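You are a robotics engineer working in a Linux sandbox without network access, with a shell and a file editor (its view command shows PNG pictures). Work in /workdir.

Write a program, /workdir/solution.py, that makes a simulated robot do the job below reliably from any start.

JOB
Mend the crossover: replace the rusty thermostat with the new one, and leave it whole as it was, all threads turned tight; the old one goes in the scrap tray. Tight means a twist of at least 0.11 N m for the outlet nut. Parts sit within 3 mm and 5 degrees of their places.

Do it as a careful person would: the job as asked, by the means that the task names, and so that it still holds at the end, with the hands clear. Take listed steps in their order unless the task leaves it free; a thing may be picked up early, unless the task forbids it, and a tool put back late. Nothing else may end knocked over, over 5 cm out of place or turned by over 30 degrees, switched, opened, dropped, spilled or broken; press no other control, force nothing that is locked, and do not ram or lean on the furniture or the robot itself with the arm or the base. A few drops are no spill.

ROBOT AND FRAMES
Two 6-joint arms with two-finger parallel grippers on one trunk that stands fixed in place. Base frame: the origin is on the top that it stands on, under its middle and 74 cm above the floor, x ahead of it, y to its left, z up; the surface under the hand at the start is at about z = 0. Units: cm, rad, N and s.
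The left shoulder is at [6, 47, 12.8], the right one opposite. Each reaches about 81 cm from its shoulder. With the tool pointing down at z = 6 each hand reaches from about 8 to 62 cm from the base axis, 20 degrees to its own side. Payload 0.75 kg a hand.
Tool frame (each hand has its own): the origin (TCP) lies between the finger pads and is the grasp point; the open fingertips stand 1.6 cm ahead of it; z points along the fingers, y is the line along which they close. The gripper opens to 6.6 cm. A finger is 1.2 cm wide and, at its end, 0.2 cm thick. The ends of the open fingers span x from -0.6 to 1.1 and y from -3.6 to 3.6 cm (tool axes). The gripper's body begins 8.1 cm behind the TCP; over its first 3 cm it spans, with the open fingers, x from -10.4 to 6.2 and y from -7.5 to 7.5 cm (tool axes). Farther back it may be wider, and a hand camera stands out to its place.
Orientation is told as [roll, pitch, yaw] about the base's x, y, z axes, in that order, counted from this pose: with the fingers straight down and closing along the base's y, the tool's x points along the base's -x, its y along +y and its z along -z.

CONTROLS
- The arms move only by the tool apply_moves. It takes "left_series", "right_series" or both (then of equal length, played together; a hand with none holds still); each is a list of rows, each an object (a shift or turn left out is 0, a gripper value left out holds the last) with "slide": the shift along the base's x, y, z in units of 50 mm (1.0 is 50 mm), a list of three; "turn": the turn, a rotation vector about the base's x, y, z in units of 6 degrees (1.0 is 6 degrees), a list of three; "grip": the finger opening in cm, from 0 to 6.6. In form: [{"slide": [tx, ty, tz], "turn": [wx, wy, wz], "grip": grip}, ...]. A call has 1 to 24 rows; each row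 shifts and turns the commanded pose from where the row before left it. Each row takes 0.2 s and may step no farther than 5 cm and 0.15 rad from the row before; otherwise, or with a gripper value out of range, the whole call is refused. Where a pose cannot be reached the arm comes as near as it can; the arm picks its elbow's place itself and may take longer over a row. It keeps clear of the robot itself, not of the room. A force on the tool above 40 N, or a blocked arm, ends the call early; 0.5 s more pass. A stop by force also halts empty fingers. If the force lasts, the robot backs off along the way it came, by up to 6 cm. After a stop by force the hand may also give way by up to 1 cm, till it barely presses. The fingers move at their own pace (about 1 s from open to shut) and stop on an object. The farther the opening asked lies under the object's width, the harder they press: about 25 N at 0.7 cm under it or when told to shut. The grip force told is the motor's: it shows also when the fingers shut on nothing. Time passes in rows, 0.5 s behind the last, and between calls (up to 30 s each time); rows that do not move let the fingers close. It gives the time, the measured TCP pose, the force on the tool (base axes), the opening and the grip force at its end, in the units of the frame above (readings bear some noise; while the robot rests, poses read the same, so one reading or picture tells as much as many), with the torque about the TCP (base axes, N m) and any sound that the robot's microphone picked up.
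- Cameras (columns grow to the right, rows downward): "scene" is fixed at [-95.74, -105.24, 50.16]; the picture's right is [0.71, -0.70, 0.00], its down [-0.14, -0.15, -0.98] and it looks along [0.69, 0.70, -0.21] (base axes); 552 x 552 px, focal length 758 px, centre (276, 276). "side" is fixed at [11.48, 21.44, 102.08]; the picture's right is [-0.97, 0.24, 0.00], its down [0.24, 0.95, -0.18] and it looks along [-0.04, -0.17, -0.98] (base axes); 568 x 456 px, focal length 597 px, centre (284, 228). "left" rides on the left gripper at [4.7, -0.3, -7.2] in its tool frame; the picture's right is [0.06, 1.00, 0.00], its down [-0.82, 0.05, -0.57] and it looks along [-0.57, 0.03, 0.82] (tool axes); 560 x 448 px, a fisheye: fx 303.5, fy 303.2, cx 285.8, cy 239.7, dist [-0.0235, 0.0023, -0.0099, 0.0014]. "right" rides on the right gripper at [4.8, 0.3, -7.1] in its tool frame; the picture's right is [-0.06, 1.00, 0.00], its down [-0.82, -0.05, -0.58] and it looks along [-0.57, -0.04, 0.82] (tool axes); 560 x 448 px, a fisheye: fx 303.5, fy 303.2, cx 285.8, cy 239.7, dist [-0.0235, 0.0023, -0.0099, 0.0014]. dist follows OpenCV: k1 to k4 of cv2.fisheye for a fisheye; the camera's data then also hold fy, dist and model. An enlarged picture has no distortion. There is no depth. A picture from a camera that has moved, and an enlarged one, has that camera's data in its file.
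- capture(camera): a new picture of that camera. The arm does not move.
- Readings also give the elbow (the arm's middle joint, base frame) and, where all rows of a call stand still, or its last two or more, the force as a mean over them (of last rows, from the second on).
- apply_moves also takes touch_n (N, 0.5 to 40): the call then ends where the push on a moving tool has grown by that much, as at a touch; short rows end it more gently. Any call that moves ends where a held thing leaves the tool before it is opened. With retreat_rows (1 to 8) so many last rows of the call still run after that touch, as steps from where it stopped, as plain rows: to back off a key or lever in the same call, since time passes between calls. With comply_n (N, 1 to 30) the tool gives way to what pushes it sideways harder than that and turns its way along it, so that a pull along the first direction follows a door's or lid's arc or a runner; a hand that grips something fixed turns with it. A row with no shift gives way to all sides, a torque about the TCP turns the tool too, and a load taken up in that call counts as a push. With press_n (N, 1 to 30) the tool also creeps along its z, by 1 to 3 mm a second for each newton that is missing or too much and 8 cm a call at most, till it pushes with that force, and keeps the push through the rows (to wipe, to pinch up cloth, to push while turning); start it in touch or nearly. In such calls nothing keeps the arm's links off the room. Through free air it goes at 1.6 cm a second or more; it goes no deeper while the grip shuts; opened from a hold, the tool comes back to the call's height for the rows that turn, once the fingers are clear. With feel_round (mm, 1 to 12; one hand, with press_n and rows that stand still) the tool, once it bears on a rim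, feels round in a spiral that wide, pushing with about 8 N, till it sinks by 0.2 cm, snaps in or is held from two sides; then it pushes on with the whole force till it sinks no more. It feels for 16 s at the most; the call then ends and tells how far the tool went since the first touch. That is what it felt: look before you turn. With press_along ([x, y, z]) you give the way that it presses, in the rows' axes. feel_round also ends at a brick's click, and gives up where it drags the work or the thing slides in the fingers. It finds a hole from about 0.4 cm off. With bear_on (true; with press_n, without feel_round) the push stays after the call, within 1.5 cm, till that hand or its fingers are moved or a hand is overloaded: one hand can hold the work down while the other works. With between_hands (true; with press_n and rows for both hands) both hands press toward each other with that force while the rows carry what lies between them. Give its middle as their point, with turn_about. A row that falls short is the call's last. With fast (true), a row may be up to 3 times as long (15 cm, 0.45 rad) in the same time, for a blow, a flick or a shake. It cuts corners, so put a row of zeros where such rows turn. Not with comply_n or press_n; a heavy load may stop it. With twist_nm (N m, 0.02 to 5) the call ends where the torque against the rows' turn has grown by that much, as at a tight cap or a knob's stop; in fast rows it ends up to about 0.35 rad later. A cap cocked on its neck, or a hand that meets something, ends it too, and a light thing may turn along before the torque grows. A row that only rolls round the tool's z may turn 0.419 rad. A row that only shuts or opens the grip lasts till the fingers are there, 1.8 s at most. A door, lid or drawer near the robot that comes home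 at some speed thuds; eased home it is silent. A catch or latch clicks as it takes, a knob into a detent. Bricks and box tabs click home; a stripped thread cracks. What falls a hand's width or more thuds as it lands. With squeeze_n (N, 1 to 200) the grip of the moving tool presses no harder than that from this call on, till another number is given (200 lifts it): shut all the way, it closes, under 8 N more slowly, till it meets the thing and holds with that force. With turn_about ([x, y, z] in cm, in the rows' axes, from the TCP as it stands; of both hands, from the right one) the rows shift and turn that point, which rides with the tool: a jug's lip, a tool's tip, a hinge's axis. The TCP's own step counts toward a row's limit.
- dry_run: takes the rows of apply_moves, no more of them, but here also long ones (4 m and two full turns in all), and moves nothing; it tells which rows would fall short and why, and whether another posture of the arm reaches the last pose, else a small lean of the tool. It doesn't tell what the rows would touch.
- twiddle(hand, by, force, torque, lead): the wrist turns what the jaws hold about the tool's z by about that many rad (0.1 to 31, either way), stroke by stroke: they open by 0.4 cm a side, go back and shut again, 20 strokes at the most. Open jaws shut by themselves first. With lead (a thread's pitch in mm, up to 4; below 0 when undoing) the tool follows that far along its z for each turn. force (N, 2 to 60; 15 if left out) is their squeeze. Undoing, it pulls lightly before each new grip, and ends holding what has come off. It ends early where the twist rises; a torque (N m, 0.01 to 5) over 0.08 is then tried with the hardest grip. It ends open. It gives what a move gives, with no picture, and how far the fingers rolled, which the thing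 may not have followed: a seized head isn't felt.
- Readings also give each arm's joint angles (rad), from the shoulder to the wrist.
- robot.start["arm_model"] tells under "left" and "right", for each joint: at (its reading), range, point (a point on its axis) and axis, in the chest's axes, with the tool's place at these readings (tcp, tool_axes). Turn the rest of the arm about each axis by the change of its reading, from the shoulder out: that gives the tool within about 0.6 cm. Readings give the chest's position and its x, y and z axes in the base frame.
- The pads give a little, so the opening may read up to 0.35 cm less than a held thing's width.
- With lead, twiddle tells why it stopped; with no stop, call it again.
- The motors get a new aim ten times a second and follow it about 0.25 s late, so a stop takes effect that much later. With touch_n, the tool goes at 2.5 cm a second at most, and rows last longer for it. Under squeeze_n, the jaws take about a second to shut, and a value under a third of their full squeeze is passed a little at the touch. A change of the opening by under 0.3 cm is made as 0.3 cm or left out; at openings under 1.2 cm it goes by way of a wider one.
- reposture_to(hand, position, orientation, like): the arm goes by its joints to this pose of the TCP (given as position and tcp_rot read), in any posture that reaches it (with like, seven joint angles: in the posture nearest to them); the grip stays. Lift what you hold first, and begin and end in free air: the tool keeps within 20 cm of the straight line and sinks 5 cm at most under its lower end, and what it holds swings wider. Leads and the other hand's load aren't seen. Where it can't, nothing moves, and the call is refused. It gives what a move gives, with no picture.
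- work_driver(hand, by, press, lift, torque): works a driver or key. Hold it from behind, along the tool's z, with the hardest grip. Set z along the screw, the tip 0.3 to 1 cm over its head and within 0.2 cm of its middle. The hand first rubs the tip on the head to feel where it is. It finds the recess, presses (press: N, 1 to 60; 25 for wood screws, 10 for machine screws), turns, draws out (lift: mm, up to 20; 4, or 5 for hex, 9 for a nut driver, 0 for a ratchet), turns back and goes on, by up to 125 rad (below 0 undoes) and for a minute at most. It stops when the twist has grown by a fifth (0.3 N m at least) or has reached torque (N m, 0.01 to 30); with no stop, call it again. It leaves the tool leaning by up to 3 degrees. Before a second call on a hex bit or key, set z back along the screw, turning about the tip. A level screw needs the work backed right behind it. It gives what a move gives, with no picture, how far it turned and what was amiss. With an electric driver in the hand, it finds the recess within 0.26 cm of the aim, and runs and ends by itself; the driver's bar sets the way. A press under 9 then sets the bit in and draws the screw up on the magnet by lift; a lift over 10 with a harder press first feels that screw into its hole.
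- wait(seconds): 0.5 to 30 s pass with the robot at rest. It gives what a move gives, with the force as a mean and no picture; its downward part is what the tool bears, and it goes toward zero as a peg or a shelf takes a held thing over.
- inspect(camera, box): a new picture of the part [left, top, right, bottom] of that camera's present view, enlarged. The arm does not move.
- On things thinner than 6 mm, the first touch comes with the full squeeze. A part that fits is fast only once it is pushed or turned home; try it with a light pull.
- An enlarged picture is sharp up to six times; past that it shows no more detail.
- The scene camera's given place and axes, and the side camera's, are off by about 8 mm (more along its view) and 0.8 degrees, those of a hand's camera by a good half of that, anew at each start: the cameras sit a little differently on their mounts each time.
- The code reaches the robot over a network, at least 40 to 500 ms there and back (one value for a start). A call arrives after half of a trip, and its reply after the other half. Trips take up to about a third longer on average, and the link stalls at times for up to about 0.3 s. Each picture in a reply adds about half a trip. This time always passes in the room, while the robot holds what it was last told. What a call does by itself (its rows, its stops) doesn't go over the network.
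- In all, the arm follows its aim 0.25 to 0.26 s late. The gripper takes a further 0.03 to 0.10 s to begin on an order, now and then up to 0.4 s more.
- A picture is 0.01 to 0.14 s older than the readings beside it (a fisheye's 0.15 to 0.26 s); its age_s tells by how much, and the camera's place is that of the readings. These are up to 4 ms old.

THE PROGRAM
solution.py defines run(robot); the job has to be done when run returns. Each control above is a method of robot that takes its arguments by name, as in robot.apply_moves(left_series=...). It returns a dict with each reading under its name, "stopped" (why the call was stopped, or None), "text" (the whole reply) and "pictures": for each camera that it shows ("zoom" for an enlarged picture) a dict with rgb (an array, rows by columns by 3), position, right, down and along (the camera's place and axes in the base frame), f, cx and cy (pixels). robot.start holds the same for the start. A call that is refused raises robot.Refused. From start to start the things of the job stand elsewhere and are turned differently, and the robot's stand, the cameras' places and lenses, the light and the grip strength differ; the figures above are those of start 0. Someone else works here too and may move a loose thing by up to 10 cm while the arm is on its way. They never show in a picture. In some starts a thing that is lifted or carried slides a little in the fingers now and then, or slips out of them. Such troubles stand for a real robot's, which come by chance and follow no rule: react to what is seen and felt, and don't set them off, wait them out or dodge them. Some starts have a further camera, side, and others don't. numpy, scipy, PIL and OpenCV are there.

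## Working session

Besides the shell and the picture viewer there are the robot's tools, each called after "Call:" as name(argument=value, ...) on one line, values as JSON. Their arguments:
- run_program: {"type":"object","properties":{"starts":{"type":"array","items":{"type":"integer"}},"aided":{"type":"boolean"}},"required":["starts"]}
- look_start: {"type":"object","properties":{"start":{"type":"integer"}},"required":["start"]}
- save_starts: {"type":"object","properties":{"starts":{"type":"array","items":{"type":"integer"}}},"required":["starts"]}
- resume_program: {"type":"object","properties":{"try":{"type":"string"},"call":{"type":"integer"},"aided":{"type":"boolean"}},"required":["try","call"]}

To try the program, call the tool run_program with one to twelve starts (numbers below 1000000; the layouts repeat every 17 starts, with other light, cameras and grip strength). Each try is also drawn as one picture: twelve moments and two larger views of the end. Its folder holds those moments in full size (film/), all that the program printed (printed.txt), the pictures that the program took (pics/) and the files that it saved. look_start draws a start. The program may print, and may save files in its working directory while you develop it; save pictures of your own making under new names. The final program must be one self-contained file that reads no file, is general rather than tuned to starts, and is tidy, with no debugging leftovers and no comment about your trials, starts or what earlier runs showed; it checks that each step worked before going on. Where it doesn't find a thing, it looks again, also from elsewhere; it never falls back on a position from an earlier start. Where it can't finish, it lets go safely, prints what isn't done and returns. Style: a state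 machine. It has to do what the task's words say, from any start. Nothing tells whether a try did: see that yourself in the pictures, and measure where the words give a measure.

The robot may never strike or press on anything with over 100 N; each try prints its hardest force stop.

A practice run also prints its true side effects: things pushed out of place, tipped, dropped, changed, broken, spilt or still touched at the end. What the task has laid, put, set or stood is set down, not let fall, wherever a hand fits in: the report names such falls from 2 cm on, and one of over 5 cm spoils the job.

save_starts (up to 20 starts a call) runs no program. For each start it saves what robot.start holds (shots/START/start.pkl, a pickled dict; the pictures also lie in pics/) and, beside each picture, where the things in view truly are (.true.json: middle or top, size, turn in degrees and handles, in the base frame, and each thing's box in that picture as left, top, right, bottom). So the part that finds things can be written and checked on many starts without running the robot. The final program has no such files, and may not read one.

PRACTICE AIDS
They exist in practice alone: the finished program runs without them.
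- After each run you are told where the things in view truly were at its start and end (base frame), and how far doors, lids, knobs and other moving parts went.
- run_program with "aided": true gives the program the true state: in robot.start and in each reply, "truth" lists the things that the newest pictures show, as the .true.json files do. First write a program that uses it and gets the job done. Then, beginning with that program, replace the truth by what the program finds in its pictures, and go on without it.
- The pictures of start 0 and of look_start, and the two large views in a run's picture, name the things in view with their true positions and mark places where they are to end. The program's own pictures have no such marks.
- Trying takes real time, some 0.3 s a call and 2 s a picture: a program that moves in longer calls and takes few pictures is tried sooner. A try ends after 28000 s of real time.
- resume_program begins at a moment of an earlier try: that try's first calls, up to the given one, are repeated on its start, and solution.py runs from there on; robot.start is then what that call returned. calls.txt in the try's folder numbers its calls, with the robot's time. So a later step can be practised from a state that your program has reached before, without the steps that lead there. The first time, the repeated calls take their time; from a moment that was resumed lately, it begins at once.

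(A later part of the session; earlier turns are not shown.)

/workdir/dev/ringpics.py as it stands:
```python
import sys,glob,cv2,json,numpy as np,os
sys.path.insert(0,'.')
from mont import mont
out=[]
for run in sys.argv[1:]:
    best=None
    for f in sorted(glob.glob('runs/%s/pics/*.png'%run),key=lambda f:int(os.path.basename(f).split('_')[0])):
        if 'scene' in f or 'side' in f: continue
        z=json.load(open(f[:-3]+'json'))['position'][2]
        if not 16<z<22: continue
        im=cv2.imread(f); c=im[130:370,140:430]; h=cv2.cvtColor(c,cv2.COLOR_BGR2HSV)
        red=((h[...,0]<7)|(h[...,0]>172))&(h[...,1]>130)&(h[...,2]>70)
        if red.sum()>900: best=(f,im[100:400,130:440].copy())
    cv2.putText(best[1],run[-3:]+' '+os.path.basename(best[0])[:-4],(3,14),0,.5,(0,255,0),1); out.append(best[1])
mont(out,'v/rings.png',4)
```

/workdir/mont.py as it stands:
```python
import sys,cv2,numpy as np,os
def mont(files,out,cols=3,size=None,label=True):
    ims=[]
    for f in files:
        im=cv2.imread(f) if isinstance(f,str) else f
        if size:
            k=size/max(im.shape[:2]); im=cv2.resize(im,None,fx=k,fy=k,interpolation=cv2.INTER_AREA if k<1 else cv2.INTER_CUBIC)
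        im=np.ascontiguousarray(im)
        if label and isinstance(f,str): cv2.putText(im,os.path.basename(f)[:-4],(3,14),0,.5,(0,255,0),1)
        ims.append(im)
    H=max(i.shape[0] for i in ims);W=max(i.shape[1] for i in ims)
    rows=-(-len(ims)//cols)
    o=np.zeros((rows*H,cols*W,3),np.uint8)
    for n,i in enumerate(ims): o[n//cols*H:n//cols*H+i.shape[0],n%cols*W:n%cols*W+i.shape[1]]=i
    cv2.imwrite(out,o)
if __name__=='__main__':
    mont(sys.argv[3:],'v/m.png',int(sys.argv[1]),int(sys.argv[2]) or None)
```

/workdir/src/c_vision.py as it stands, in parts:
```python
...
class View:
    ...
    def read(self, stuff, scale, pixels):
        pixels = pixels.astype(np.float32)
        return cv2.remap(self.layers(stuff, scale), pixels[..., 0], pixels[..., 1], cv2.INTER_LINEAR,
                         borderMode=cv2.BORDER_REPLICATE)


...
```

View /workdir/v/rings.png

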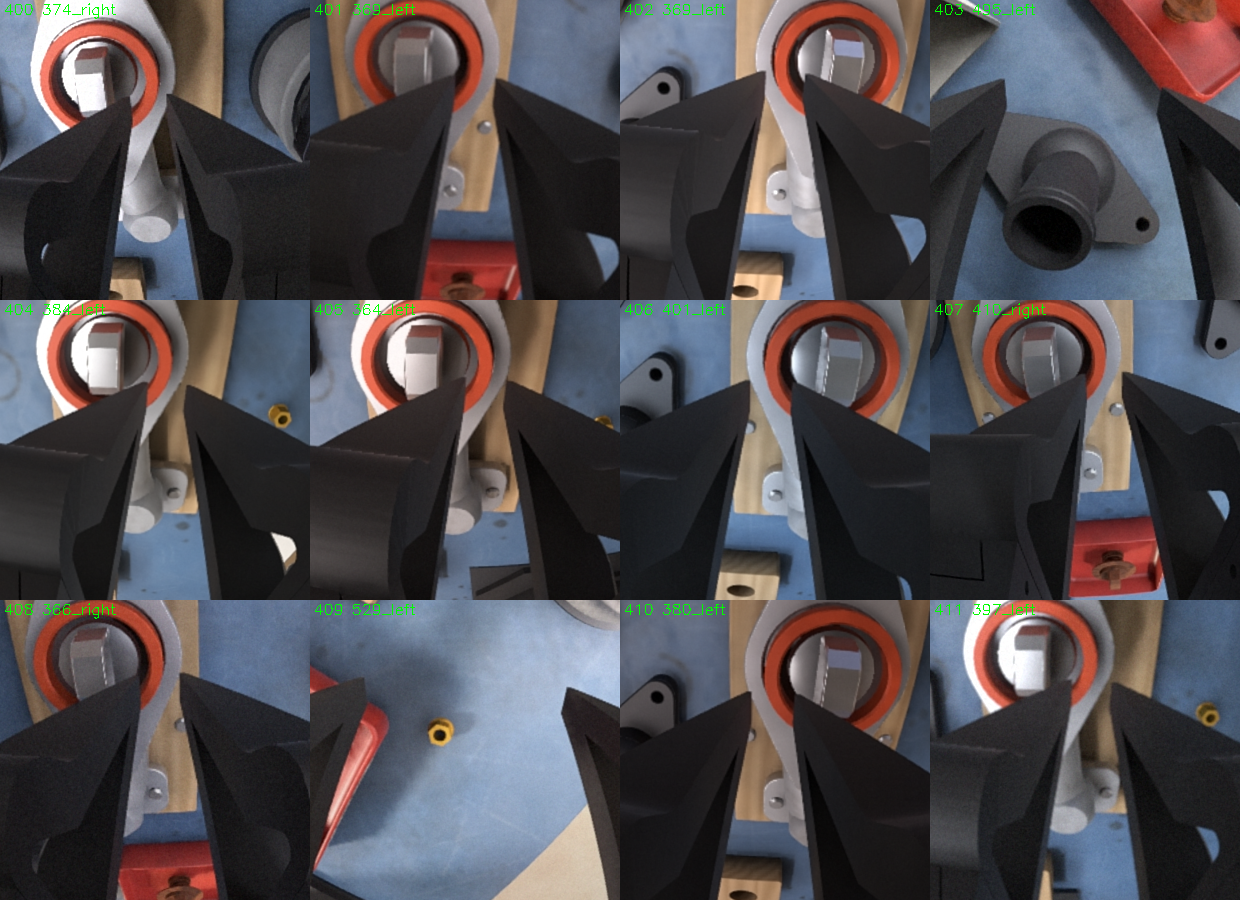

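View /workdir/v/ends.png

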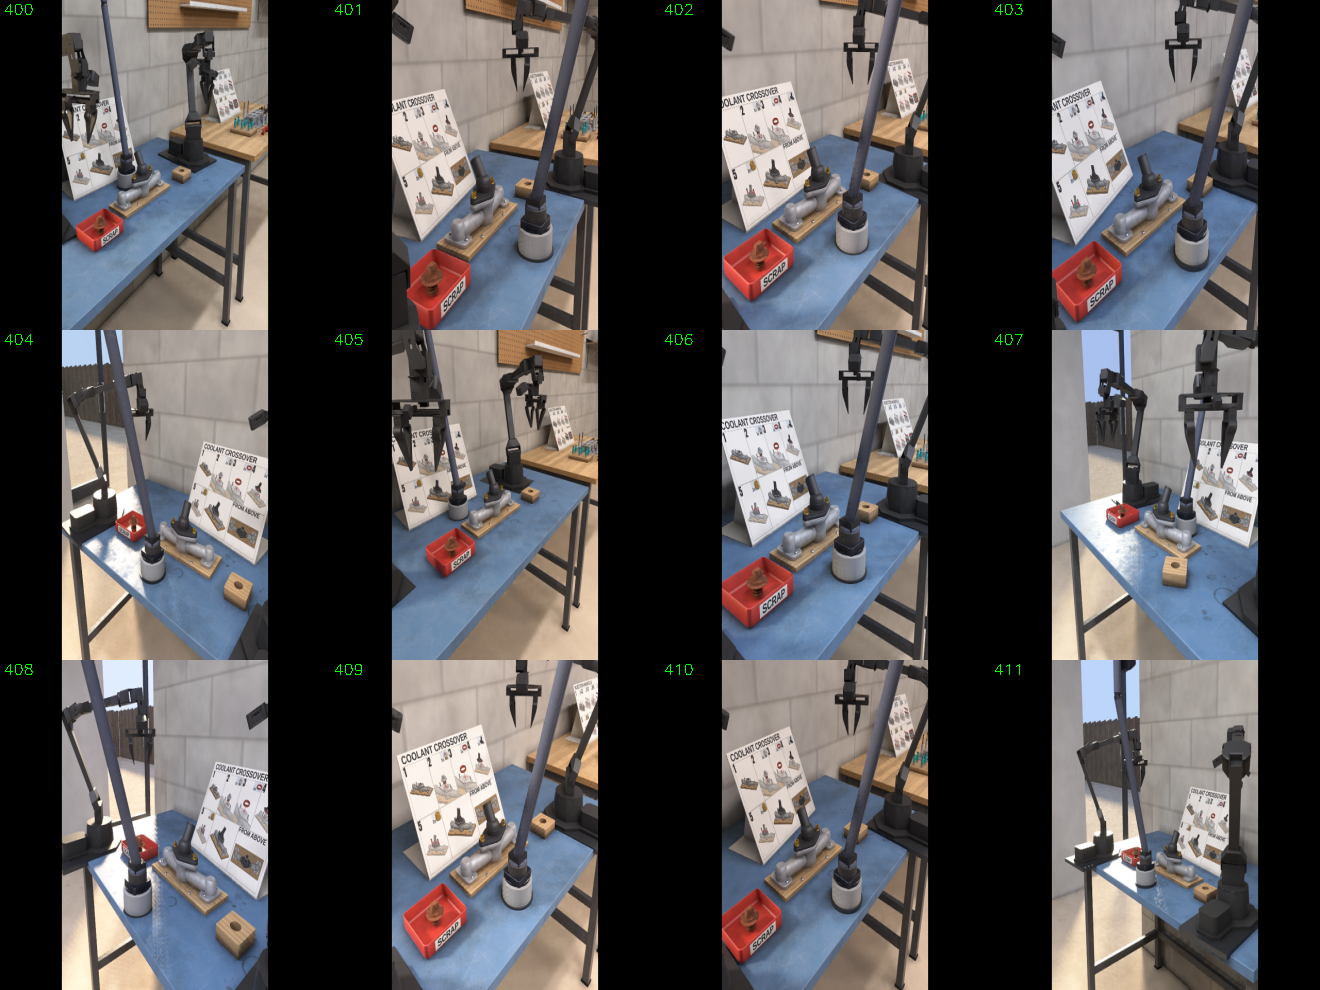

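```bash
cd /workdir && python3 - <<'EOF'
import re
s=open('dev/ringpics.py').read()
s=s.replace("if red.sum()>900:","if red.sum()>900 and red[:,:12].sum()+red[:,-12:].sum()<30:")
open('dev/ringpics.py','w').write(s)
EOF
python3 dev/ringpics.py 053_start403 055_start409; for r in 053_start403 055_start411 055_start407; do echo $r; grep -n wait runs/$r/calls.txt | tr '\n' ';'; echo; ls runs/$r/pics/*.png | xargs -n1 basename | sed 's/.png//; s/_left/l/; s/_right/r/' | tr '\n' ' '; echo; done
```

```text
053_start403
1:1 1.1 s wait;3:3 3.1 s wait;245:245 499.8 s wait;364:364 727.4 s wait;494:494 1046.7 s wait;
000l 000r 000_scene 000_side 010l 012l 016l 019l 021l 025r 028r 032r 034r 042l 044l 124l 127l 137l 144r 148r 209r 212r 221r 227r 230r 235r 237r 246r 252r 255r 260r 262r 271r 276l 279l 294r 297r 303l 307l 311l 314l 317l 325l 329r 332r 337r 341r 344r 351r 356r 361r 363r 368r 370r 372r 375r 378r 385r 387r 390r 395r 400r 403r 409r 418r 422r 425r 431l 437l 442l 445l 451l 454l 460l 468l 470l 473l 478l 482l 487l 495l 499l 502l 506l 510l 513l 518l 524l 531r 533r 539r 542r 545r 551r 559r 562r 644r 651l 653l 659l 663l 666l 675l 685l 688l 767l 772r 775r 782r 787l 790l 798l 805r 812l 
055_start411
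1:1 1.2 s wait;3:3 3.5 s wait;229:229 510.4 s wait;338:338 766.9 s wait;
000l 000r 000_scene 000_side 010l 012l 017l 019l 022l 026r 029r 034r 036r 044l 046l 123l 127l 136l 144r 147r 214r 219r 228r 233r 236r 244r 247r 255r 263l 265l 278r 283r 288l 291l 298l 301l 310l 316l 318l 325l 328l 331l 338l 345r 347r 355r 359r 362r 365r 370r 377l 379l 383l 386l 388l 390l 392l 397l 404r 407r 411r 413r 416r 423r 429r 431r 433r 438r 441r 443r 446r 452r 455r 457r 462r 464r 466r 470r 477r 483r 486r 491r 494r 497r 502r 505r 510r 519r 522r 609r 614l 617l 622l 625l 629l 634l 643l 646l 731l 736r 738r 747r 752l 755l 762l 766l 770l 
055_start407
1:1 1.1 s wait;3:3 3.2 s wait;379:379 765.6 s wait;568:568 1077.7 s wait;
000l 000r 000_scene 000_side 010l 013l 017l 019l 023r 026r 028r 032r 040r 044r 122r 125r 134r 140l 143l 227l 229l 238l 244l 247l 251l 253l 262l 269r 272r 278r 281r 289r 294r 297r 301r 303r 306r 314r 319l 321l 325l 330l 338l 343l 347l 353l 357l 360l 366l 371l 377r 379r 386r 390r 393r 399r 402r 405r 410r 417l 420l 425l 427l 429l 432l 438l 444l 450l 453l 458l 460l 463l 469l 473l 476l 484l 487l 598l 606r 608r 613r 617r 620r 626r 635r 638r 714r 719l 722l 728l 732r 735r 742r 748l 755r 
```

View /workdir/v/rings.png

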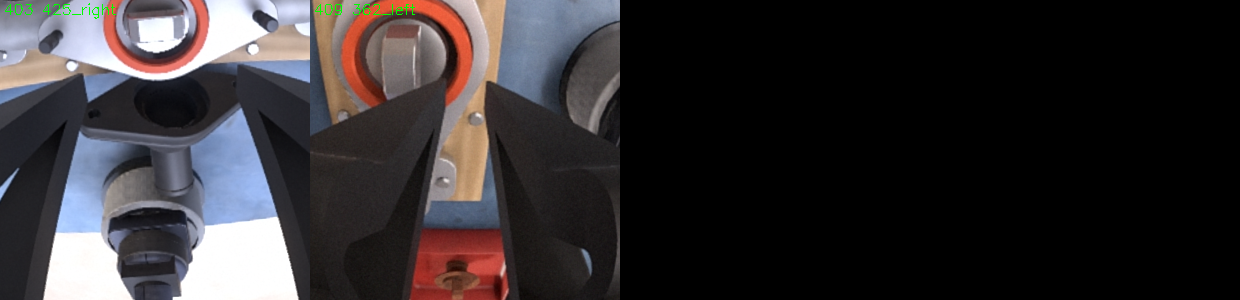

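Call:
run_program(starts=[412,413,414,415,416,417])

```text
start 412: the program ran to its end; ended at 1301 s after 672 calls; force stops 0; side effects: none; picture: runs/056_start412/film.png
truly, at the start (base frame, cm): new thermostat middle [17.9, -17.6, 2.0], turned -25.0 degrees; water outlet middle [16.5, 0.4, 11.0], turned -76.0 degrees; outlet nut middle [14.7, 5.7, 8.5], turned -76.0 degrees; outlet nut middle [17.3, -5.2, 8.5], turned -76.0 degrees; scrap top [5.8, 27.6, 0.0], turned -76.0 degrees; thermostat leaflet middle [43.0, 17.8, 12.9], turned -69.0 degrees; thermostat holder middle [17.9, -27.0, 1.2], turned -76.0 degrees; scrap tray middle [5.8, 27.6, 1.3], turned -76.0 degrees
truly, at the end (base frame, cm): new thermostat middle [16.0, 0.3, 6.2], turned 105.0 degrees; water outlet middle [16.6, 0.5, 11.0], turned -76.0 degrees; outlet nut middle [14.7, 5.7, 8.5], turned -25.0 degrees; outlet nut middle [17.3, -5.2, 8.5], turned -86.0 degrees; rusty thermostat middle [5.9, 27.5, 2.4], turned -122.0 degrees; scrap top [5.8, 27.6, 0.0], turned -76.0 degrees; thermostat holder middle [17.9, -27.0, 1.2], turned -76.0 degrees; thermostat leaflet middle [43.0, 17.8, 12.9], turned -69.0 degrees; scrap tray middle [5.8, 27.6, 1.3], turned -76.0 degrees
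take: the outlet nut is not where it was
Done: the new thermostat is in, both nuts are tight, the old one is in the tray.

start 413: the program ran to its end; ended at 1234 s after 646 calls; force stops 0; side effects: none; picture: runs/056_start413/film.png
truly, at the start (base frame, cm): new thermostat middle [13.9, -21.6, 2.1], turned -154.0 degrees; water outlet middle [20.7, -4.7, 11.1], turned -97.0 degrees; outlet nut middle [20.8, 0.9, 8.6], turned -97.0 degrees; outlet nut middle [19.4, -10.2, 8.6], turned -97.0 degrees; scrap top [20.2, 24.6, 0.1], turned -97.0 degrees; thermostat leaflet middle [40.3, -17.1, 13.0], turned -107.0 degrees; scrap tray middle [20.2, 24.6, 1.4], turned -97.0 degrees; thermostat holder middle [12.3, -30.9, 1.3], turned -97.0 degrees
truly, at the end (base frame, cm): new thermostat middle [20.1, -4.7, 6.3], turned -98.0 degrees; water outlet middle [20.7, -4.7, 11.1], turned -97.0 degrees; outlet nut middle [20.8, 0.9, 8.6], turned 11.0 degrees; outlet nut middle [19.4, -10.2, 8.6], turned 71.0 degrees; rusty thermostat middle [20.2, 24.6, 2.5], turned -96.0 degrees; scrap top [20.2, 24.5, 0.1], turned -97.0 degrees; scrap tray middle [20.2, 24.5, 1.4], turned -97.0 degrees; thermostat holder middle [12.3, -30.9, 1.3], turned -97.0 degrees; thermostat leaflet middle [40.3, -17.1, 13.0], turned -107.0 degrees
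Done: the new thermostat is in, both nuts are tight, the old one is in the tray.

start 414: the program ran to its end; ended at 1258 s after 686 calls; force stops 0; side effects: none; picture: runs/056_start414/film.png
truly, at the start (base frame, cm): new thermostat middle [20.0, 23.8, 2.0], turned -155.0 degrees; water outlet middle [12.7, 4.5, 10.9], turned 85.0 degrees; outlet nut middle [12.8, -1.2, 8.4], turned 85.0 degrees; outlet nut middle [13.7, 10.0, 8.4], turned 85.0 degrees; scrap top [14.3, -24.8, 0.0], turned 85.0 degrees; thermostat holder middle [20.0, 30.9, 1.2], turned 85.0 degrees; scrap tray middle [14.3, -24.8, 1.3], turned 85.0 degrees
truly, at the end (base frame, cm): new thermostat middle [13.3, 4.4, 6.2], turned -97.0 degrees; water outlet middle [12.7, 4.4, 10.9], turned 85.0 degrees; outlet nut middle [12.8, -1.2, 8.4], turned 74.0 degrees; outlet nut middle [13.7, 10.0, 8.4], turned 135.0 degrees; rusty thermostat middle [14.4, -24.7, 2.4], turned 84.0 degrees; scrap top [14.3, -24.8, 0.0], turned 85.0 degrees; thermostat holder middle [20.0, 30.9, 1.2], turned 85.0 degrees; scrap tray middle [14.3, -24.8, 1.3], turned 85.0 degrees
Done: the new thermostat is in, both nuts are tight, the old one is in the tray.

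start 415: the program ran to its end; ended at 1282 s after 663 calls; force stops 0; side effects: none; picture: runs/056_start415/film.png
truly, at the start (base frame, cm): new thermostat middle [27.7, -18.8, 1.8], turned 71.0 degrees; water outlet middle [17.9, -5.3, 10.8], turned -95.0 degrees; outlet nut middle [17.8, 0.3, 8.4], turned -95.0 degrees; outlet nut middle [16.9, -10.8, 8.4], turned -95.0 degrees; scrap top [16.3, 24.0, -0.1], turned -95.0 degrees; thermostat leaflet middle [45.0, -9.4, 12.8], turned -104.0 degrees; scrap tray middle [16.3, 24.0, 1.2], turned -95.0 degrees; thermostat holder middle [10.7, -31.8, 1.1], turned -95.0 degrees
truly, at the end (base frame, cm): new thermostat middle [17.4, -5.2, 6.1], turned -95.0 degrees; water outlet middle [18.0, -5.2, 10.8], turned -94.0 degrees; outlet nut middle [17.8, 0.3, 8.4], turned 133.0 degrees; outlet nut middle [16.9, -10.8, 8.4], turned 135.0 degrees; rusty thermostat middle [16.4, 23.9, 2.3], turned -93.0 degrees; scrap top [16.3, 23.9, -0.1], turned -95.0 degrees; thermostat holder middle [10.7, -31.8, 1.1], turned -95.0 degrees; scrap tray middle [16.3, 23.9, 1.2], turned -95.0 degrees; thermostat leaflet middle [45.0, -9.4, 12.8], turned -104.0 degrees
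Done: the new thermostat is in, both nuts are tight, the old one is in the tray.

start 416: the program ran to its end; ended at 1176 s after 650 calls; force stops 0; side effects: none; picture: runs/056_start416/film.png
truly, at the start (base frame, cm): new thermostat middle [17.3, -20.3, 1.4], turned 155.0 degrees; water outlet middle [16.9, -1.4, 10.4], turned -79.0 degrees; outlet nut middle [15.2, 4.0, 7.9], turned -79.0 degrees; outlet nut middle [17.4, -7.0, 7.9], turned -79.0 degrees; scrap top [7.1, 26.2, -0.6], turned -79.0 degrees; thermostat leaflet middle [44.0, 15.4, 12.3], turned -83.0 degrees; thermostat holder middle [17.3, -28.8, 0.6], turned -79.0 degrees; scrap tray middle [7.1, 26.2, 0.7], turned -79.0 degrees
truly, at the end (base frame, cm): new thermostat middle [16.4, -1.5, 5.6], turned -79.0 degrees; water outlet middle [16.9, -1.3, 10.4], turned -78.0 degrees; outlet nut middle [15.2, 4.0, 7.9], turned -149.0 degrees; outlet nut middle [17.4, -7.0, 7.9], turned -84.0 degrees; rusty thermostat middle [7.2, 26.1, 1.8], turned -77.0 degrees; scrap top [7.1, 26.2, -0.6], turned -79.0 degrees; thermostat holder middle [17.3, -28.8, 0.6], turned -79.0 degrees; thermostat leaflet middle [44.0, 15.4, 12.3], turned -83.0 degrees; scrap tray middle [7.1, 26.2, 0.7], turned -79.0 degrees
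Done: the new thermostat is in, both nuts are tight, the old one is in the tray.

start 417: the program ran to its end; ended at 1269 s after 728 calls; force stops 0; side effects: none; picture: runs/056_start417/film.png
truly, at the start (base frame, cm): new thermostat middle [20.8, 36.2, 2.4], turned -158.0 degrees; water outlet middle [8.7, 3.1, 11.3], turned 98.0 degrees; outlet nut middle [10.1, -2.3, 8.8], turned 98.0 degrees; outlet nut middle [8.5, 8.8, 8.8], turned 98.0 degrees; scrap top [16.7, -25.0, 0.4], turned 98.0 degrees; scrap tray middle [16.7, -25.0, 1.7], turned 98.0 degrees; thermostat holder middle [10.0, 30.6, 1.6], turned 98.0 degrees
truly, at the end (base frame, cm): new thermostat middle [9.2, 3.2, 6.6], turned -85.0 degrees; water outlet middle [8.7, 3.2, 11.3], turned 98.0 degrees; outlet nut middle [10.1, -2.3, 8.8], turned 92.0 degrees; outlet nut middle [8.5, 8.8, 8.8], turned -29.0 degrees; rusty thermostat middle [16.7, -25.0, 2.8], turned 98.0 degrees; scrap top [16.7, -25.0, 0.4], turned 98.0 degrees; scrap tray middle [16.7, -25.0, 1.7], turned 98.0 degrees; thermostat holder middle [10.0, 30.6, 1.6], turned 98.0 degrees
take: the water outlet is not where it was
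Done: the new thermostat is in, both nuts are tight, the old one is in the tray.
```

Call:
run_program(starts=[418,419,420,421,422,423])

```text
start 418: the program ran to its end; ended at 1211 s after 618 calls; force stops 1, the hardest at 40 N; side effects: none; picture: runs/057_start418/film.png
truly, at the start (base frame, cm): new thermostat middle [25.6, -23.3, 2.3], turned -132.0 degrees; water outlet middle [19.9, -0.6, 11.3], turned -86.0 degrees; outlet nut middle [19.0, 4.9, 8.8], turned -86.0 degrees; outlet nut middle [19.7, -6.2, 8.8], turned -86.0 degrees; scrap top [14.0, 28.1, 0.3], turned -86.0 degrees; thermostat leaflet middle [45.4, -1.9, 13.2], turned -77.0 degrees; thermostat holder middle [16.6, -27.9, 1.5], turned -86.0 degrees; scrap tray middle [14.0, 28.1, 1.6], turned -86.0 degrees
truly, at the end (base frame, cm): new thermostat middle [19.4, -0.7, 6.5], turned -87.0 degrees; water outlet middle [20.0, -0.6, 11.3], turned -86.0 degrees; outlet nut middle [19.0, 4.9, 8.8], turned -153.0 degrees; outlet nut middle [19.7, -6.2, 8.8], turned -92.0 degrees; rusty thermostat middle [14.0, 28.0, 2.7], turned -85.0 degrees; scrap top [14.0, 28.1, 0.3], turned -86.0 degrees; thermostat holder middle [16.6, -27.9, 1.5], turned -86.0 degrees; scrap tray middle [14.0, 28.1, 1.6], turned -86.0 degrees; thermostat leaflet middle [45.4, -1.9, 13.2], turned -77.0 degrees
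take: the water outlet is not where it was
Done: the new thermostat is in, both nuts are tight, the old one is in the tray.

start 419: the program ran to its end; ended at 1126 s after 619 calls; force stops 1, the hardest at 40 N; side effects: none; picture: runs/057_start419/film.png
truly, at the start (base frame, cm): new thermostat middle [26.4, -23.5, 1.6], turned 15.0 degrees; water outlet middle [18.5, -2.2, 10.6], turned -84.0 degrees; outlet nut middle [17.4, 3.4, 8.1], turned -84.0 degrees; outlet nut middle [18.4, -7.8, 8.1], turned -84.0 degrees; scrap top [11.6, 26.3, -0.4], turned -84.0 degrees; thermostat leaflet middle [40.6, 3.5, 12.5], turned -78.0 degrees; thermostat holder middle [16.0, -29.5, 0.8], turned -84.0 degrees; scrap tray middle [11.6, 26.3, 0.9], turned -84.0 degrees
truly, at the end (base frame, cm): new thermostat middle [17.9, -2.2, 5.8], turned 95.0 degrees; water outlet middle [18.5, -2.1, 10.6], turned -85.0 degrees; outlet nut middle [17.4, 3.4, 8.1], turned -34.0 degrees; outlet nut middle [18.4, -7.8, 8.1], turned 150.0 degrees; rusty thermostat middle [11.6, 26.3, 2.0], turned -83.0 degrees; scrap top [11.6, 26.3, -0.4], turned -84.0 degrees; thermostat holder middle [16.0, -29.5, 0.8], turned -84.0 degrees; scrap tray middle [11.6, 26.3, 0.9], turned -84.0 degrees; thermostat leaflet middle [40.6, 3.5, 12.5], turned -78.0 degrees
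Done: the new thermostat is in, both nuts are tight, the old one is in the tray.

start 420: the program ran to its end; ended at 1139 s after 631 calls; force stops 0; side effects: none; picture: runs/057_start420/film.png
truly, at the start (base frame, cm): new thermostat middle [25.1, -28.7, 1.4], turned 50.0 degrees; water outlet middle [20.1, -3.9, 10.3], turned -94.0 degrees; outlet nut middle [19.9, 1.8, 7.9], turned -94.0 degrees; outlet nut middle [19.1, -9.4, 7.9], turned -94.0 degrees; scrap top [18.1, 25.4, -0.6], turned -94.0 degrees; thermostat leaflet middle [46.2, 1.4, 12.3], turned -75.0 degrees; scrap tray middle [18.1, 25.4, 0.7], turned -94.0 degrees; thermostat holder middle [13.1, -30.4, 0.6], turned -94.0 degrees
truly, at the end (base frame, cm): new thermostat middle [19.6, -3.8, 5.6], turned 85.0 degrees; water outlet middle [20.1, -3.8, 10.3], turned -94.0 degrees; outlet nut middle [19.9, 1.8, 7.9], turned 134.0 degrees; outlet nut middle [19.1, -9.4, 7.9], turned -103.0 degrees; rusty thermostat middle [18.2, 25.3, 1.8], turned -92.0 degrees; scrap top [18.1, 25.4, -0.6], turned -94.0 degrees; thermostat holder middle [13.1, -30.4, 0.6], turned -94.0 degrees; scrap tray middle [18.1, 25.4, 0.7], turned -94.0 degrees
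Done: the new thermostat is in, both nuts are tight, the old one is in the tray.

start 421: the program ran to its end; ended at 1224 s after 681 calls; force stops 0; side effects: none; picture: runs/057_start421/film.png
truly, at the start (base frame, cm): new thermostat middle [3.5, -11.5, 2.4], turned -92.0 degrees; water outlet middle [17.1, -2.7, 11.3], turned -84.0 degrees; outlet nut middle [15.9, 2.8, 8.8], turned -84.0 degrees; outlet nut middle [17.1, -8.3, 8.8], turned -84.0 degrees; scrap top [10.1, 25.7, 0.4], turned -84.0 degrees; thermostat leaflet middle [44.3, -9.5, 13.3], turned -96.0 degrees; thermostat holder middle [14.8, -30.1, 1.6], turned -84.0 degrees; scrap tray middle [10.1, 25.7, 1.7], turned -84.0 degrees
truly, at the end (base frame, cm): new thermostat middle [16.5, -2.8, 6.6], turned -85.0 degrees; water outlet middle [17.1, -2.6, 11.3], turned -84.0 degrees; outlet nut middle [15.9, 2.8, 8.8], turned -49.0 degrees; outlet nut middle [17.1, -8.3, 8.8], turned 148.0 degrees; rusty thermostat middle [10.1, 25.7, 2.8], turned -83.0 degrees; scrap top [10.1, 25.7, 0.4], turned -84.0 degrees; thermostat holder middle [14.8, -30.1, 1.6], turned -84.0 degrees; scrap tray middle [10.1, 25.7, 1.7], turned -84.0 degrees; thermostat leaflet middle [44.3, -9.5, 13.3], turned -96.0 degrees
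Done: the new thermostat is in, both nuts are tight, the old one is in the tray.

start 422: the program ran to its end; ended at 1251 s after 610 calls; force stops 0; side effects: none; picture: runs/057_start422/film.png
truly, at the start (base frame, cm): new thermostat middle [30.1, 19.2, 1.5], turned -130.0 degrees; water outlet middle [16.6, 8.4, 10.4], turned 83.0 degrees; outlet nut middle [16.5, 2.8, 7.9], turned 83.0 degrees; outlet nut middle [17.8, 13.9, 7.9], turned 83.0 degrees; scrap top [17.2, -20.8, -0.5], turned 83.0 degrees; thermostat holder middle [24.7, 34.7, 0.7], turned 83.0 degrees; scrap tray middle [17.2, -20.8, 0.8], turned 83.0 degrees
truly, at the end (base frame, cm): new thermostat middle [17.2, 8.3, 5.7], turned -96.0 degrees; water outlet middle [16.6, 8.4, 10.4], turned 83.0 degrees; outlet nut middle [16.5, 2.8, 7.9], turned -106.0 degrees; outlet nut middle [17.8, 13.9, 7.9], turned -46.0 degrees; rusty thermostat middle [17.4, -20.4, 1.9], turned 84.0 degrees; scrap top [17.2, -20.8, -0.5], turned 83.0 degrees; thermostat holder middle [24.7, 34.7, 0.7], turned 83.0 degrees; scrap tray middle [17.2, -20.8, 0.8], turned 83.0 degrees
Done: the new thermostat is in, both nuts are tight, the old one is in the tray.

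start 423: the program ran to its end; ended at 1312 s after 686 calls; force stops 0; side effects: none; picture: runs/057_start423/film.png
truly, at the start (base frame, cm): new thermostat middle [25.2, -21.7, 1.5], turned -10.0 degrees; water outlet middle [17.6, -3.8, 10.5], turned -86.0 degrees; outlet nut middle [16.6, 1.8, 8.0], turned -86.0 degrees; outlet nut middle [17.4, -9.4, 8.0], turned -86.0 degrees; scrap top [11.4, 24.9, -0.5], turned -86.0 degrees; thermostat leaflet middle [45.2, -5.2, 12.4], turned -78.0 degrees; thermostat holder middle [14.4, -31.1, 0.7], turned -86.0 degrees; scrap tray middle [11.4, 24.9, 0.8], turned -86.0 degrees
truly, at the end (base frame, cm): new thermostat middle [17.0, -3.8, 5.7], turned 94.0 degrees; water outlet middle [17.6, -3.8, 10.5], turned -86.0 degrees; outlet nut middle [16.6, 1.8, 8.0], turned 22.0 degrees; outlet nut middle [17.4, -9.4, 8.0], turned 144.0 degrees; rusty thermostat middle [11.5, 24.8, 1.9], turned -86.0 degrees; scrap top [11.4, 24.8, -0.5], turned -86.0 degrees; thermostat holder middle [14.4, -31.1, 0.7], turned -86.0 degrees; scrap tray middle [11.4, 24.8, 0.8], turned -86.0 degrees; thermostat leaflet middle [45.2, -5.2, 12.4], turned -78.0 degrees
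take: the new thermostat is not where it was
Done: the new thermostat is in, both nuts are tight, the old one is in the tray.
```

Call:
run_program(starts=[424,425,426,427,428,429])

```text
start 424: the program ran to its end; ended at 1220 s after 687 calls; force stops 0; side effects: none; picture: runs/058_start424/film.png
truly, at the start (base frame, cm): new thermostat middle [18.0, 27.7, 1.9], turned -87.0 degrees; water outlet middle [12.5, -0.6, 11.0], turned 99.0 degrees; outlet nut middle [14.0, -6.0, 8.5], turned 99.0 degrees; outlet nut middle [12.2, 5.0, 8.5], turned 99.0 degrees; scrap top [21.1, -28.6, 0.1], turned 99.0 degrees; thermostat holder middle [22.4, 20.5, 1.3], turned 136.0 degrees; scrap tray middle [21.1, -28.6, 1.4], turned 99.0 degrees
truly, at the end (base frame, cm): new thermostat middle [13.1, -0.5, 6.3], turned 97.0 degrees; water outlet middle [12.6, -0.6, 11.0], turned 99.0 degrees; outlet nut middle [14.0, -6.0, 8.5], turned 147.0 degrees; outlet nut middle [12.2, 5.0, 8.5], turned 87.0 degrees; rusty thermostat middle [21.3, -28.5, 2.5], turned 100.0 degrees; scrap top [21.1, -28.6, 0.1], turned 99.0 degrees; scrap tray middle [21.1, -28.6, 1.4], turned 99.0 degrees; thermostat holder middle [22.4, 20.5, 1.3], turned 136.0 degrees
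park: stopped in row 8 (right hand): the held thing left the tool; the commanded pose is now the measured one
Done: the new thermostat is in, both nuts are tight, the old one is in the tray.

start 425: the program ran to its end; ended at 1338 s after 652 calls; force stops 0; side effects: none; picture: runs/058_start425/film.png
truly, at the start (base frame, cm): new thermostat middle [5.1, -14.9, 2.1], turned 15.0 degrees; water outlet middle [20.5, -2.5, 11.0], turned -92.0 degrees; outlet nut middle [20.1, 3.1, 8.5], turned -92.0 degrees; outlet nut middle [19.7, -8.1, 8.5], turned -92.0 degrees; scrap top [17.5, 26.6, 0.1], turned -92.0 degrees; thermostat leaflet middle [47.2, -6.9, 12.9], turned -102.0 degrees; scrap tray middle [17.5, 26.6, 1.4], turned -92.0 degrees; thermostat holder middle [14.4, -29.3, 1.3], turned -92.0 degrees
truly, at the end (base frame, cm): new thermostat middle [19.9, -2.5, 6.3], turned 87.0 degrees; water outlet middle [20.5, -2.6, 11.0], turned -92.0 degrees; outlet nut middle [20.1, 3.1, 8.5], turned 20.0 degrees; outlet nut middle [19.7, -8.1, 8.5], turned 140.0 degrees; rusty thermostat middle [17.7, 26.5, 2.5], turned -90.0 degrees; scrap top [17.5, 26.6, 0.1], turned -92.0 degrees; thermostat holder middle [14.4, -29.3, 1.3], turned -92.0 degrees; scrap tray middle [17.5, 26.6, 1.4], turned -92.0 degrees; thermostat leaflet middle [47.2, -6.9, 12.9], turned -102.0 degrees
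Done: the new thermostat is in, both nuts are tight, the old one is in the tray.

start 426: the program ran to its end; ended at 1345 s after 692 calls; force stops 0; side effects: none; picture: runs/058_start426/film.png
truly, at the start (base frame, cm): new thermostat middle [25.1, -34.3, 2.3], turned 67.0 degrees; water outlet middle [15.8, -4.6, 11.2], turned -92.0 degrees; outlet nut middle [15.4, 1.0, 8.7], turned -92.0 degrees; outlet nut middle [15.1, -10.2, 8.7], turned -92.0 degrees; scrap top [12.6, 24.5, 0.3], turned -92.0 degrees; thermostat leaflet middle [36.1, -4.0, 13.1], turned -91.0 degrees; thermostat holder middle [10.0, -31.4, 1.5], turned -92.0 degrees; scrap tray middle [12.6, 24.5, 1.6], turned -92.0 degrees
truly, at the end (base frame, cm): new thermostat middle [15.2, -4.6, 6.5], turned -92.0 degrees; water outlet middle [15.9, -4.5, 11.2], turned -92.0 degrees; outlet nut middle [15.4, 1.0, 8.7], turned 79.0 degrees; outlet nut middle [15.1, -10.2, 8.7], turned 139.0 degrees; rusty thermostat middle [12.8, 24.2, 2.7], turned -90.0 degrees; scrap top [12.6, 24.5, 0.3], turned -92.0 degrees; thermostat holder middle [10.0, -31.4, 1.5], turned -92.0 degrees; scrap tray middle [12.6, 24.5, 1.6], turned -92.0 degrees; thermostat leaflet middle [36.1, -4.0, 13.1], turned -91.0 degrees
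take: stopped in row 7 (left hand): the held thing left the tool; the commanded pose is now the measured one
take: the new thermostat is not where it was
Done: the new thermostat is in, both nuts are tight, the old one is in the tray.

start 427: the program ran to its end; ended at 1215 s after 634 calls; force stops 0; side effects: none; picture: runs/058_start427/film.png
truly, at the start (base frame, cm): new thermostat middle [18.8, -18.9, 1.8], turned 95.0 degrees; water outlet middle [20.2, -0.5, 10.7], turned -88.0 degrees; outlet nut middle [19.4, 5.0, 8.3], turned -88.0 degrees; outlet nut middle [19.9, -6.2, 8.3], turned -88.0 degrees; scrap top [15.1, 28.3, -0.2], turned -88.0 degrees; thermostat leaflet middle [47.6, -6.6, 12.7], turned -75.0 degrees; scrap tray middle [15.1, 28.3, 1.1], turned -88.0 degrees; thermostat holder middle [16.2, -27.7, 1.0], turned -88.0 degrees
truly, at the end (base frame, cm): new thermostat middle [19.6, -0.5, 6.0], turned 91.0 degrees; water outlet middle [20.3, -0.5, 10.7], turned -88.0 degrees; outlet nut middle [19.4, 5.0, 8.3], turned 22.0 degrees; outlet nut middle [19.9, -6.2, 8.3], turned 143.0 degrees; rusty thermostat middle [15.2, 28.2, 2.2], turned -86.0 degrees; scrap top [15.1, 28.3, -0.2], turned -88.0 degrees; thermostat holder middle [16.2, -27.7, 1.0], turned -88.0 degrees; scrap tray middle [15.1, 28.3, 1.1], turned -88.0 degrees; thermostat leaflet middle [47.6, -6.6, 12.7], turned -75.0 degrees
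Done: the new thermostat is in, both nuts are tight, the old one is in the tray.

start 428: the program ran to its end; ended at 1343 s after 681 calls; force stops 0; side effects: none; picture: runs/058_start428/film.png
truly, at the start (base frame, cm): new thermostat middle [21.1, -22.0, 2.4], turned 154.0 degrees; water outlet middle [17.1, -3.9, 11.3], turned -94.0 degrees; outlet nut middle [16.9, 1.7, 8.8], turned -94.0 degrees; outlet nut middle [16.1, -9.5, 8.8], turned -94.0 degrees; scrap top [15.1, 25.3, 0.4], turned -94.0 degrees; thermostat leaflet middle [45.3, -5.4, 13.3], turned -101.0 degrees; thermostat holder middle [10.1, -30.5, 1.6], turned -94.0 degrees; scrap tray middle [15.1, 25.3, 1.7], turned -94.0 degrees
truly, at the end (base frame, cm): new thermostat middle [16.5, -3.9, 6.6], turned -94.0 degrees; water outlet middle [17.1, -3.9, 11.3], turned -94.0 degrees; outlet nut middle [16.9, 1.7, 8.8], turned -57.0 degrees; outlet nut middle [16.1, -9.5, 8.8], turned -104.0 degrees; rusty thermostat middle [15.1, 25.2, 2.8], turned -92.0 degrees; scrap top [15.1, 25.3, 0.4], turned -94.0 degrees; thermostat holder middle [10.1, -30.5, 1.6], turned -94.0 degrees; scrap tray middle [15.1, 25.3, 1.7], turned -94.0 degrees; thermostat leaflet middle [45.3, -5.4, 13.3], turned -101.0 degrees
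take: the outlet nut is not where it was
Done: the new thermostat is in, both nuts are tight, the old one is in the tray.

start 429: the program ran to its end; ended at 1279 s after 652 calls; force stops 0; side effects: none; picture: runs/058_start429/film.png
truly, at the start (base frame, cm): new thermostat middle [17.9, -17.6, 2.0], turned -25.0 degrees; water outlet middle [16.5, 0.4, 10.9], turned -76.0 degrees; outlet nut middle [14.7, 5.7, 8.4], turned -76.0 degrees; outlet nut middle [17.3, -5.2, 8.4], turned -76.0 degrees; scrap top [5.8, 27.6, 0.0], turned -76.0 degrees; thermostat leaflet middle [43.0, 17.8, 12.8], turned -69.0 degrees; thermostat holder middle [17.9, -27.0, 1.2], turned -76.0 degrees; scrap tray middle [5.8, 27.6, 1.3], turned -76.0 degrees
truly, at the end (base frame, cm): new thermostat middle [16.0, 0.3, 6.2], turned 103.0 degrees; water outlet middle [16.5, 0.4, 10.9], turned -77.0 degrees; outlet nut middle [14.7, 5.7, 8.4], turned -25.0 degrees; outlet nut middle [17.3, -5.2, 8.4], turned 154.0 degrees; rusty thermostat middle [5.9, 27.5, 2.4], turned -122.0 degrees; scrap top [5.8, 27.6, 0.0], turned -76.0 degrees; thermostat holder middle [17.9, -27.0, 1.2], turned -76.0 degrees; thermostat leaflet middle [43.0, 17.8, 12.8], turned -69.0 degrees; scrap tray middle [5.8, 27.6, 1.3], turned -76.0 degrees
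Done: the new thermostat is in, both nuts are tight, the old one is in the tray.
```

Call:
run_program(starts=[430,431,432,433,434,435])

```text
start 430: the program ran to its end; ended at 1215 s after 649 calls; force stops 0; side effects: none; picture: runs/059_start430/film.png
truly, at the start (base frame, cm): new thermostat middle [13.9, -21.6, 2.1], turned -154.0 degrees; water outlet middle [20.7, -4.7, 11.1], turned -97.0 degrees; outlet nut middle [20.8, 0.9, 8.6], turned -97.0 degrees; outlet nut middle [19.4, -10.2, 8.6], turned -97.0 degrees; scrap top [20.2, 24.6, 0.1], turned -97.0 degrees; thermostat leaflet middle [40.3, -17.1, 13.0], turned -107.0 degrees; scrap tray middle [20.2, 24.6, 1.4], turned -97.0 degrees; thermostat holder middle [12.3, -30.9, 1.3], turned -97.0 degrees
truly, at the end (base frame, cm): new thermostat middle [20.1, -4.7, 6.3], turned -98.0 degrees; water outlet middle [20.7, -4.7, 11.1], turned -97.0 degrees; outlet nut middle [20.8, 0.9, 8.6], turned 78.0 degrees; outlet nut middle [19.4, -10.2, 8.6], turned -163.0 degrees; rusty thermostat middle [20.2, 24.5, 2.5], turned -95.0 degrees; scrap top [20.2, 24.5, 0.1], turned -97.0 degrees; thermostat holder middle [12.3, -30.9, 1.3], turned -97.0 degrees; scrap tray middle [20.2, 24.5, 1.4], turned -97.0 degrees; thermostat leaflet middle [40.3, -17.1, 13.0], turned -107.0 degrees
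Done: the new thermostat is in, both nuts are tight, the old one is in the tray.

start 431: the program ran to its end; ended at 1314 s after 700 calls; force stops 0; side effects: none; picture: runs/059_start431/film.png
truly, at the start (base frame, cm): new thermostat middle [20.0, 23.8, 1.9], turned -155.0 degrees; water outlet middle [12.7, 4.5, 10.8], turned 85.0 degrees; outlet nut middle [12.8, -1.2, 8.4], turned 85.0 degrees; outlet nut middle [13.7, 10.0, 8.4], turned 85.0 degrees; scrap top [14.3, -24.8, -0.1], turned 85.0 degrees; thermostat holder middle [20.0, 30.9, 1.1], turned 85.0 degrees; scrap tray middle [14.3, -24.8, 1.2], turned 85.0 degrees
truly, at the end (base frame, cm): new thermostat middle [13.3, 4.4, 6.1], turned -96.0 degrees; water outlet middle [12.7, 4.5, 10.8], turned 85.0 degrees; outlet nut middle [12.8, -1.2, 8.4], turned 82.0 degrees; outlet nut middle [13.7, 10.0, 8.4], turned 123.0 degrees; rusty thermostat middle [14.2, -24.8, 2.3], turned 85.0 degrees; scrap top [14.3, -24.8, -0.1], turned 85.0 degrees; thermostat holder middle [20.0, 30.9, 1.1], turned 85.0 degrees; scrap tray middle [14.3, -24.8, 1.2], turned 85.0 degrees
Done: the new thermostat is in, both nuts are tight, the old one is in the tray.

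start 432: the program ran to its end; ended at 1453 s after 512 calls; force stops 0; side effects: none; picture: runs/059_start432/film.png
truly, at the start (base frame, cm): new thermostat middle [27.7, -18.8, 2.2], turned 71.0 degrees; water outlet middle [17.9, -5.3, 11.3], turned -95.0 degrees; outlet nut middle [17.8, 0.3, 8.8], turned -95.0 degrees; outlet nut middle [16.9, -10.8, 8.8], turned -95.0 degrees; scrap top [16.3, 24.0, 0.4], turned -95.0 degrees; thermostat leaflet middle [45.0, -9.4, 13.3], turned -104.0 degrees; thermostat holder middle [10.7, -31.8, 1.6], turned -95.0 degrees; scrap tray middle [16.3, 24.0, 1.7], turned -95.0 degrees
truly, at the end (base frame, cm): new thermostat middle [17.4, -5.2, 6.6], turned 84.0 degrees; outlet seal middle [17.4, -5.3, 7.4], turned 135.0 degrees; water outlet middle [-4.0, -6.7, 1.9], turned -156.0 degrees; outlet nut middle [31.4, 6.5, 0.5], turned 144.0 degrees; outlet nut middle [29.1, -10.0, 0.5], turned -96.0 degrees; rusty thermostat middle [16.4, 23.9, 2.8], turned -94.0 degrees; scrap top [16.3, 23.9, 0.4], turned -95.0 degrees; thermostat holder middle [10.7, -31.8, 1.6], turned -95.0 degrees; scrap tray middle [16.3, 23.9, 1.7], turned -95.0 degrees; thermostat leaflet middle [45.0, -9.4, 13.3], turned -104.0 degrees
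take: the seal ring is not where it was
fit: stopped in row 10 (right hand): the held thing left the tool; the commanded pose is now the measured one
take: no hand can get at the water outlet
take: no hand can get at the water outlet
take: no hand can get at the water outlet
take: no hand can get at the water outlet
take: no hand can get at the water outlet
take: no hand can get at the water outlet
take: no hand can get at the water outlet
take: no hand can get at the water outlet
take: no hand can get at the water outlet
take: no hand can get at the water outlet
take: no hand can get at the water outlet
take: no hand can get at the water outlet
take: no hand can get at the water outlet
search: the water outlet was not found
Not done: the water outlet is still on the bench; the outlet nut is still on the bench; the outlet nut is still on the bench.

start 433: the simulator could not run this start; take another

start 434: the program ran to its end; ended at 1096 s after 609 calls; force stops 0; side effects: none; picture: runs/059_start434/film.png
truly, at the start (base frame, cm): new thermostat middle [26.4, 31.9, 1.7], turned -158.0 degrees; water outlet middle [14.4, -1.1, 10.6], turned 98.0 degrees; outlet nut middle [15.7, -6.6, 8.1], turned 98.0 degrees; outlet nut middle [14.2, 4.5, 8.1], turned 98.0 degrees; scrap top [22.4, -29.3, -0.3], turned 98.0 degrees; scrap tray middle [22.4, -29.3, 1.0], turned 98.0 degrees; thermostat holder middle [15.7, 26.3, 0.9], turned 98.0 degrees
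truly, at the end (base frame, cm): new thermostat middle [14.9, -1.1, 5.9], turned -83.0 degrees; water outlet middle [14.3, -1.2, 10.6], turned 98.0 degrees; outlet nut middle [15.7, -6.6, 8.1], turned -151.0 degrees; outlet nut middle [14.2, 4.5, 8.1], turned 89.0 degrees; rusty thermostat middle [22.5, -29.2, 2.1], turned 100.0 degrees; scrap top [22.4, -29.3, -0.3], turned 98.0 degrees; scrap tray middle [22.4, -29.3, 1.0], turned 98.0 degrees; thermostat holder middle [15.7, 26.3, 0.9], turned 98.0 degrees
Done: the new thermostat is in, both nuts are tight, the old one is in the tray.

start 435: the program ran to its end; ended at 1265 s after 663 calls; force stops 0; side effects: none; picture: runs/059_start435/film.png
truly, at the start (base frame, cm): new thermostat middle [25.6, -23.2, 2.4], turned -132.0 degrees; water outlet middle [19.9, -0.6, 11.3], turned -86.0 degrees; outlet nut middle [19.0, 4.9, 8.8], turned -86.0 degrees; outlet nut middle [19.7, -6.2, 8.8], turned -86.0 degrees; scrap top [14.0, 28.1, 0.4], turned -86.0 degrees; thermostat leaflet middle [45.4, -1.9, 13.2], turned -77.0 degrees; thermostat holder middle [16.6, -27.9, 1.6], turned -86.0 degrees; scrap tray middle [14.0, 28.1, 1.7], turned -86.0 degrees
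truly, at the end (base frame, cm): new thermostat middle [19.4, -0.6, 6.6], turned -87.0 degrees; water outlet middle [20.0, -0.6, 11.3], turned -86.0 degrees; outlet nut middle [19.0, 4.9, 8.8], turned 21.0 degrees; outlet nut middle [19.7, -6.2, 8.8], turned 140.0 degrees; rusty thermostat middle [14.1, 28.0, 2.8], turned -85.0 degrees; scrap top [14.0, 28.0, 0.4], turned -86.0 degrees; thermostat holder middle [16.6, -27.9, 1.6], turned -86.0 degrees; scrap tray middle [14.0, 28.0, 1.7], turned -86.0 degrees; thermostat leaflet middle [45.4, -1.9, 13.2], turned -77.0 degrees
take: the seal ring is not where it was
Done: the new thermostat is in, both nuts are tight, the old one is in the tray.
```

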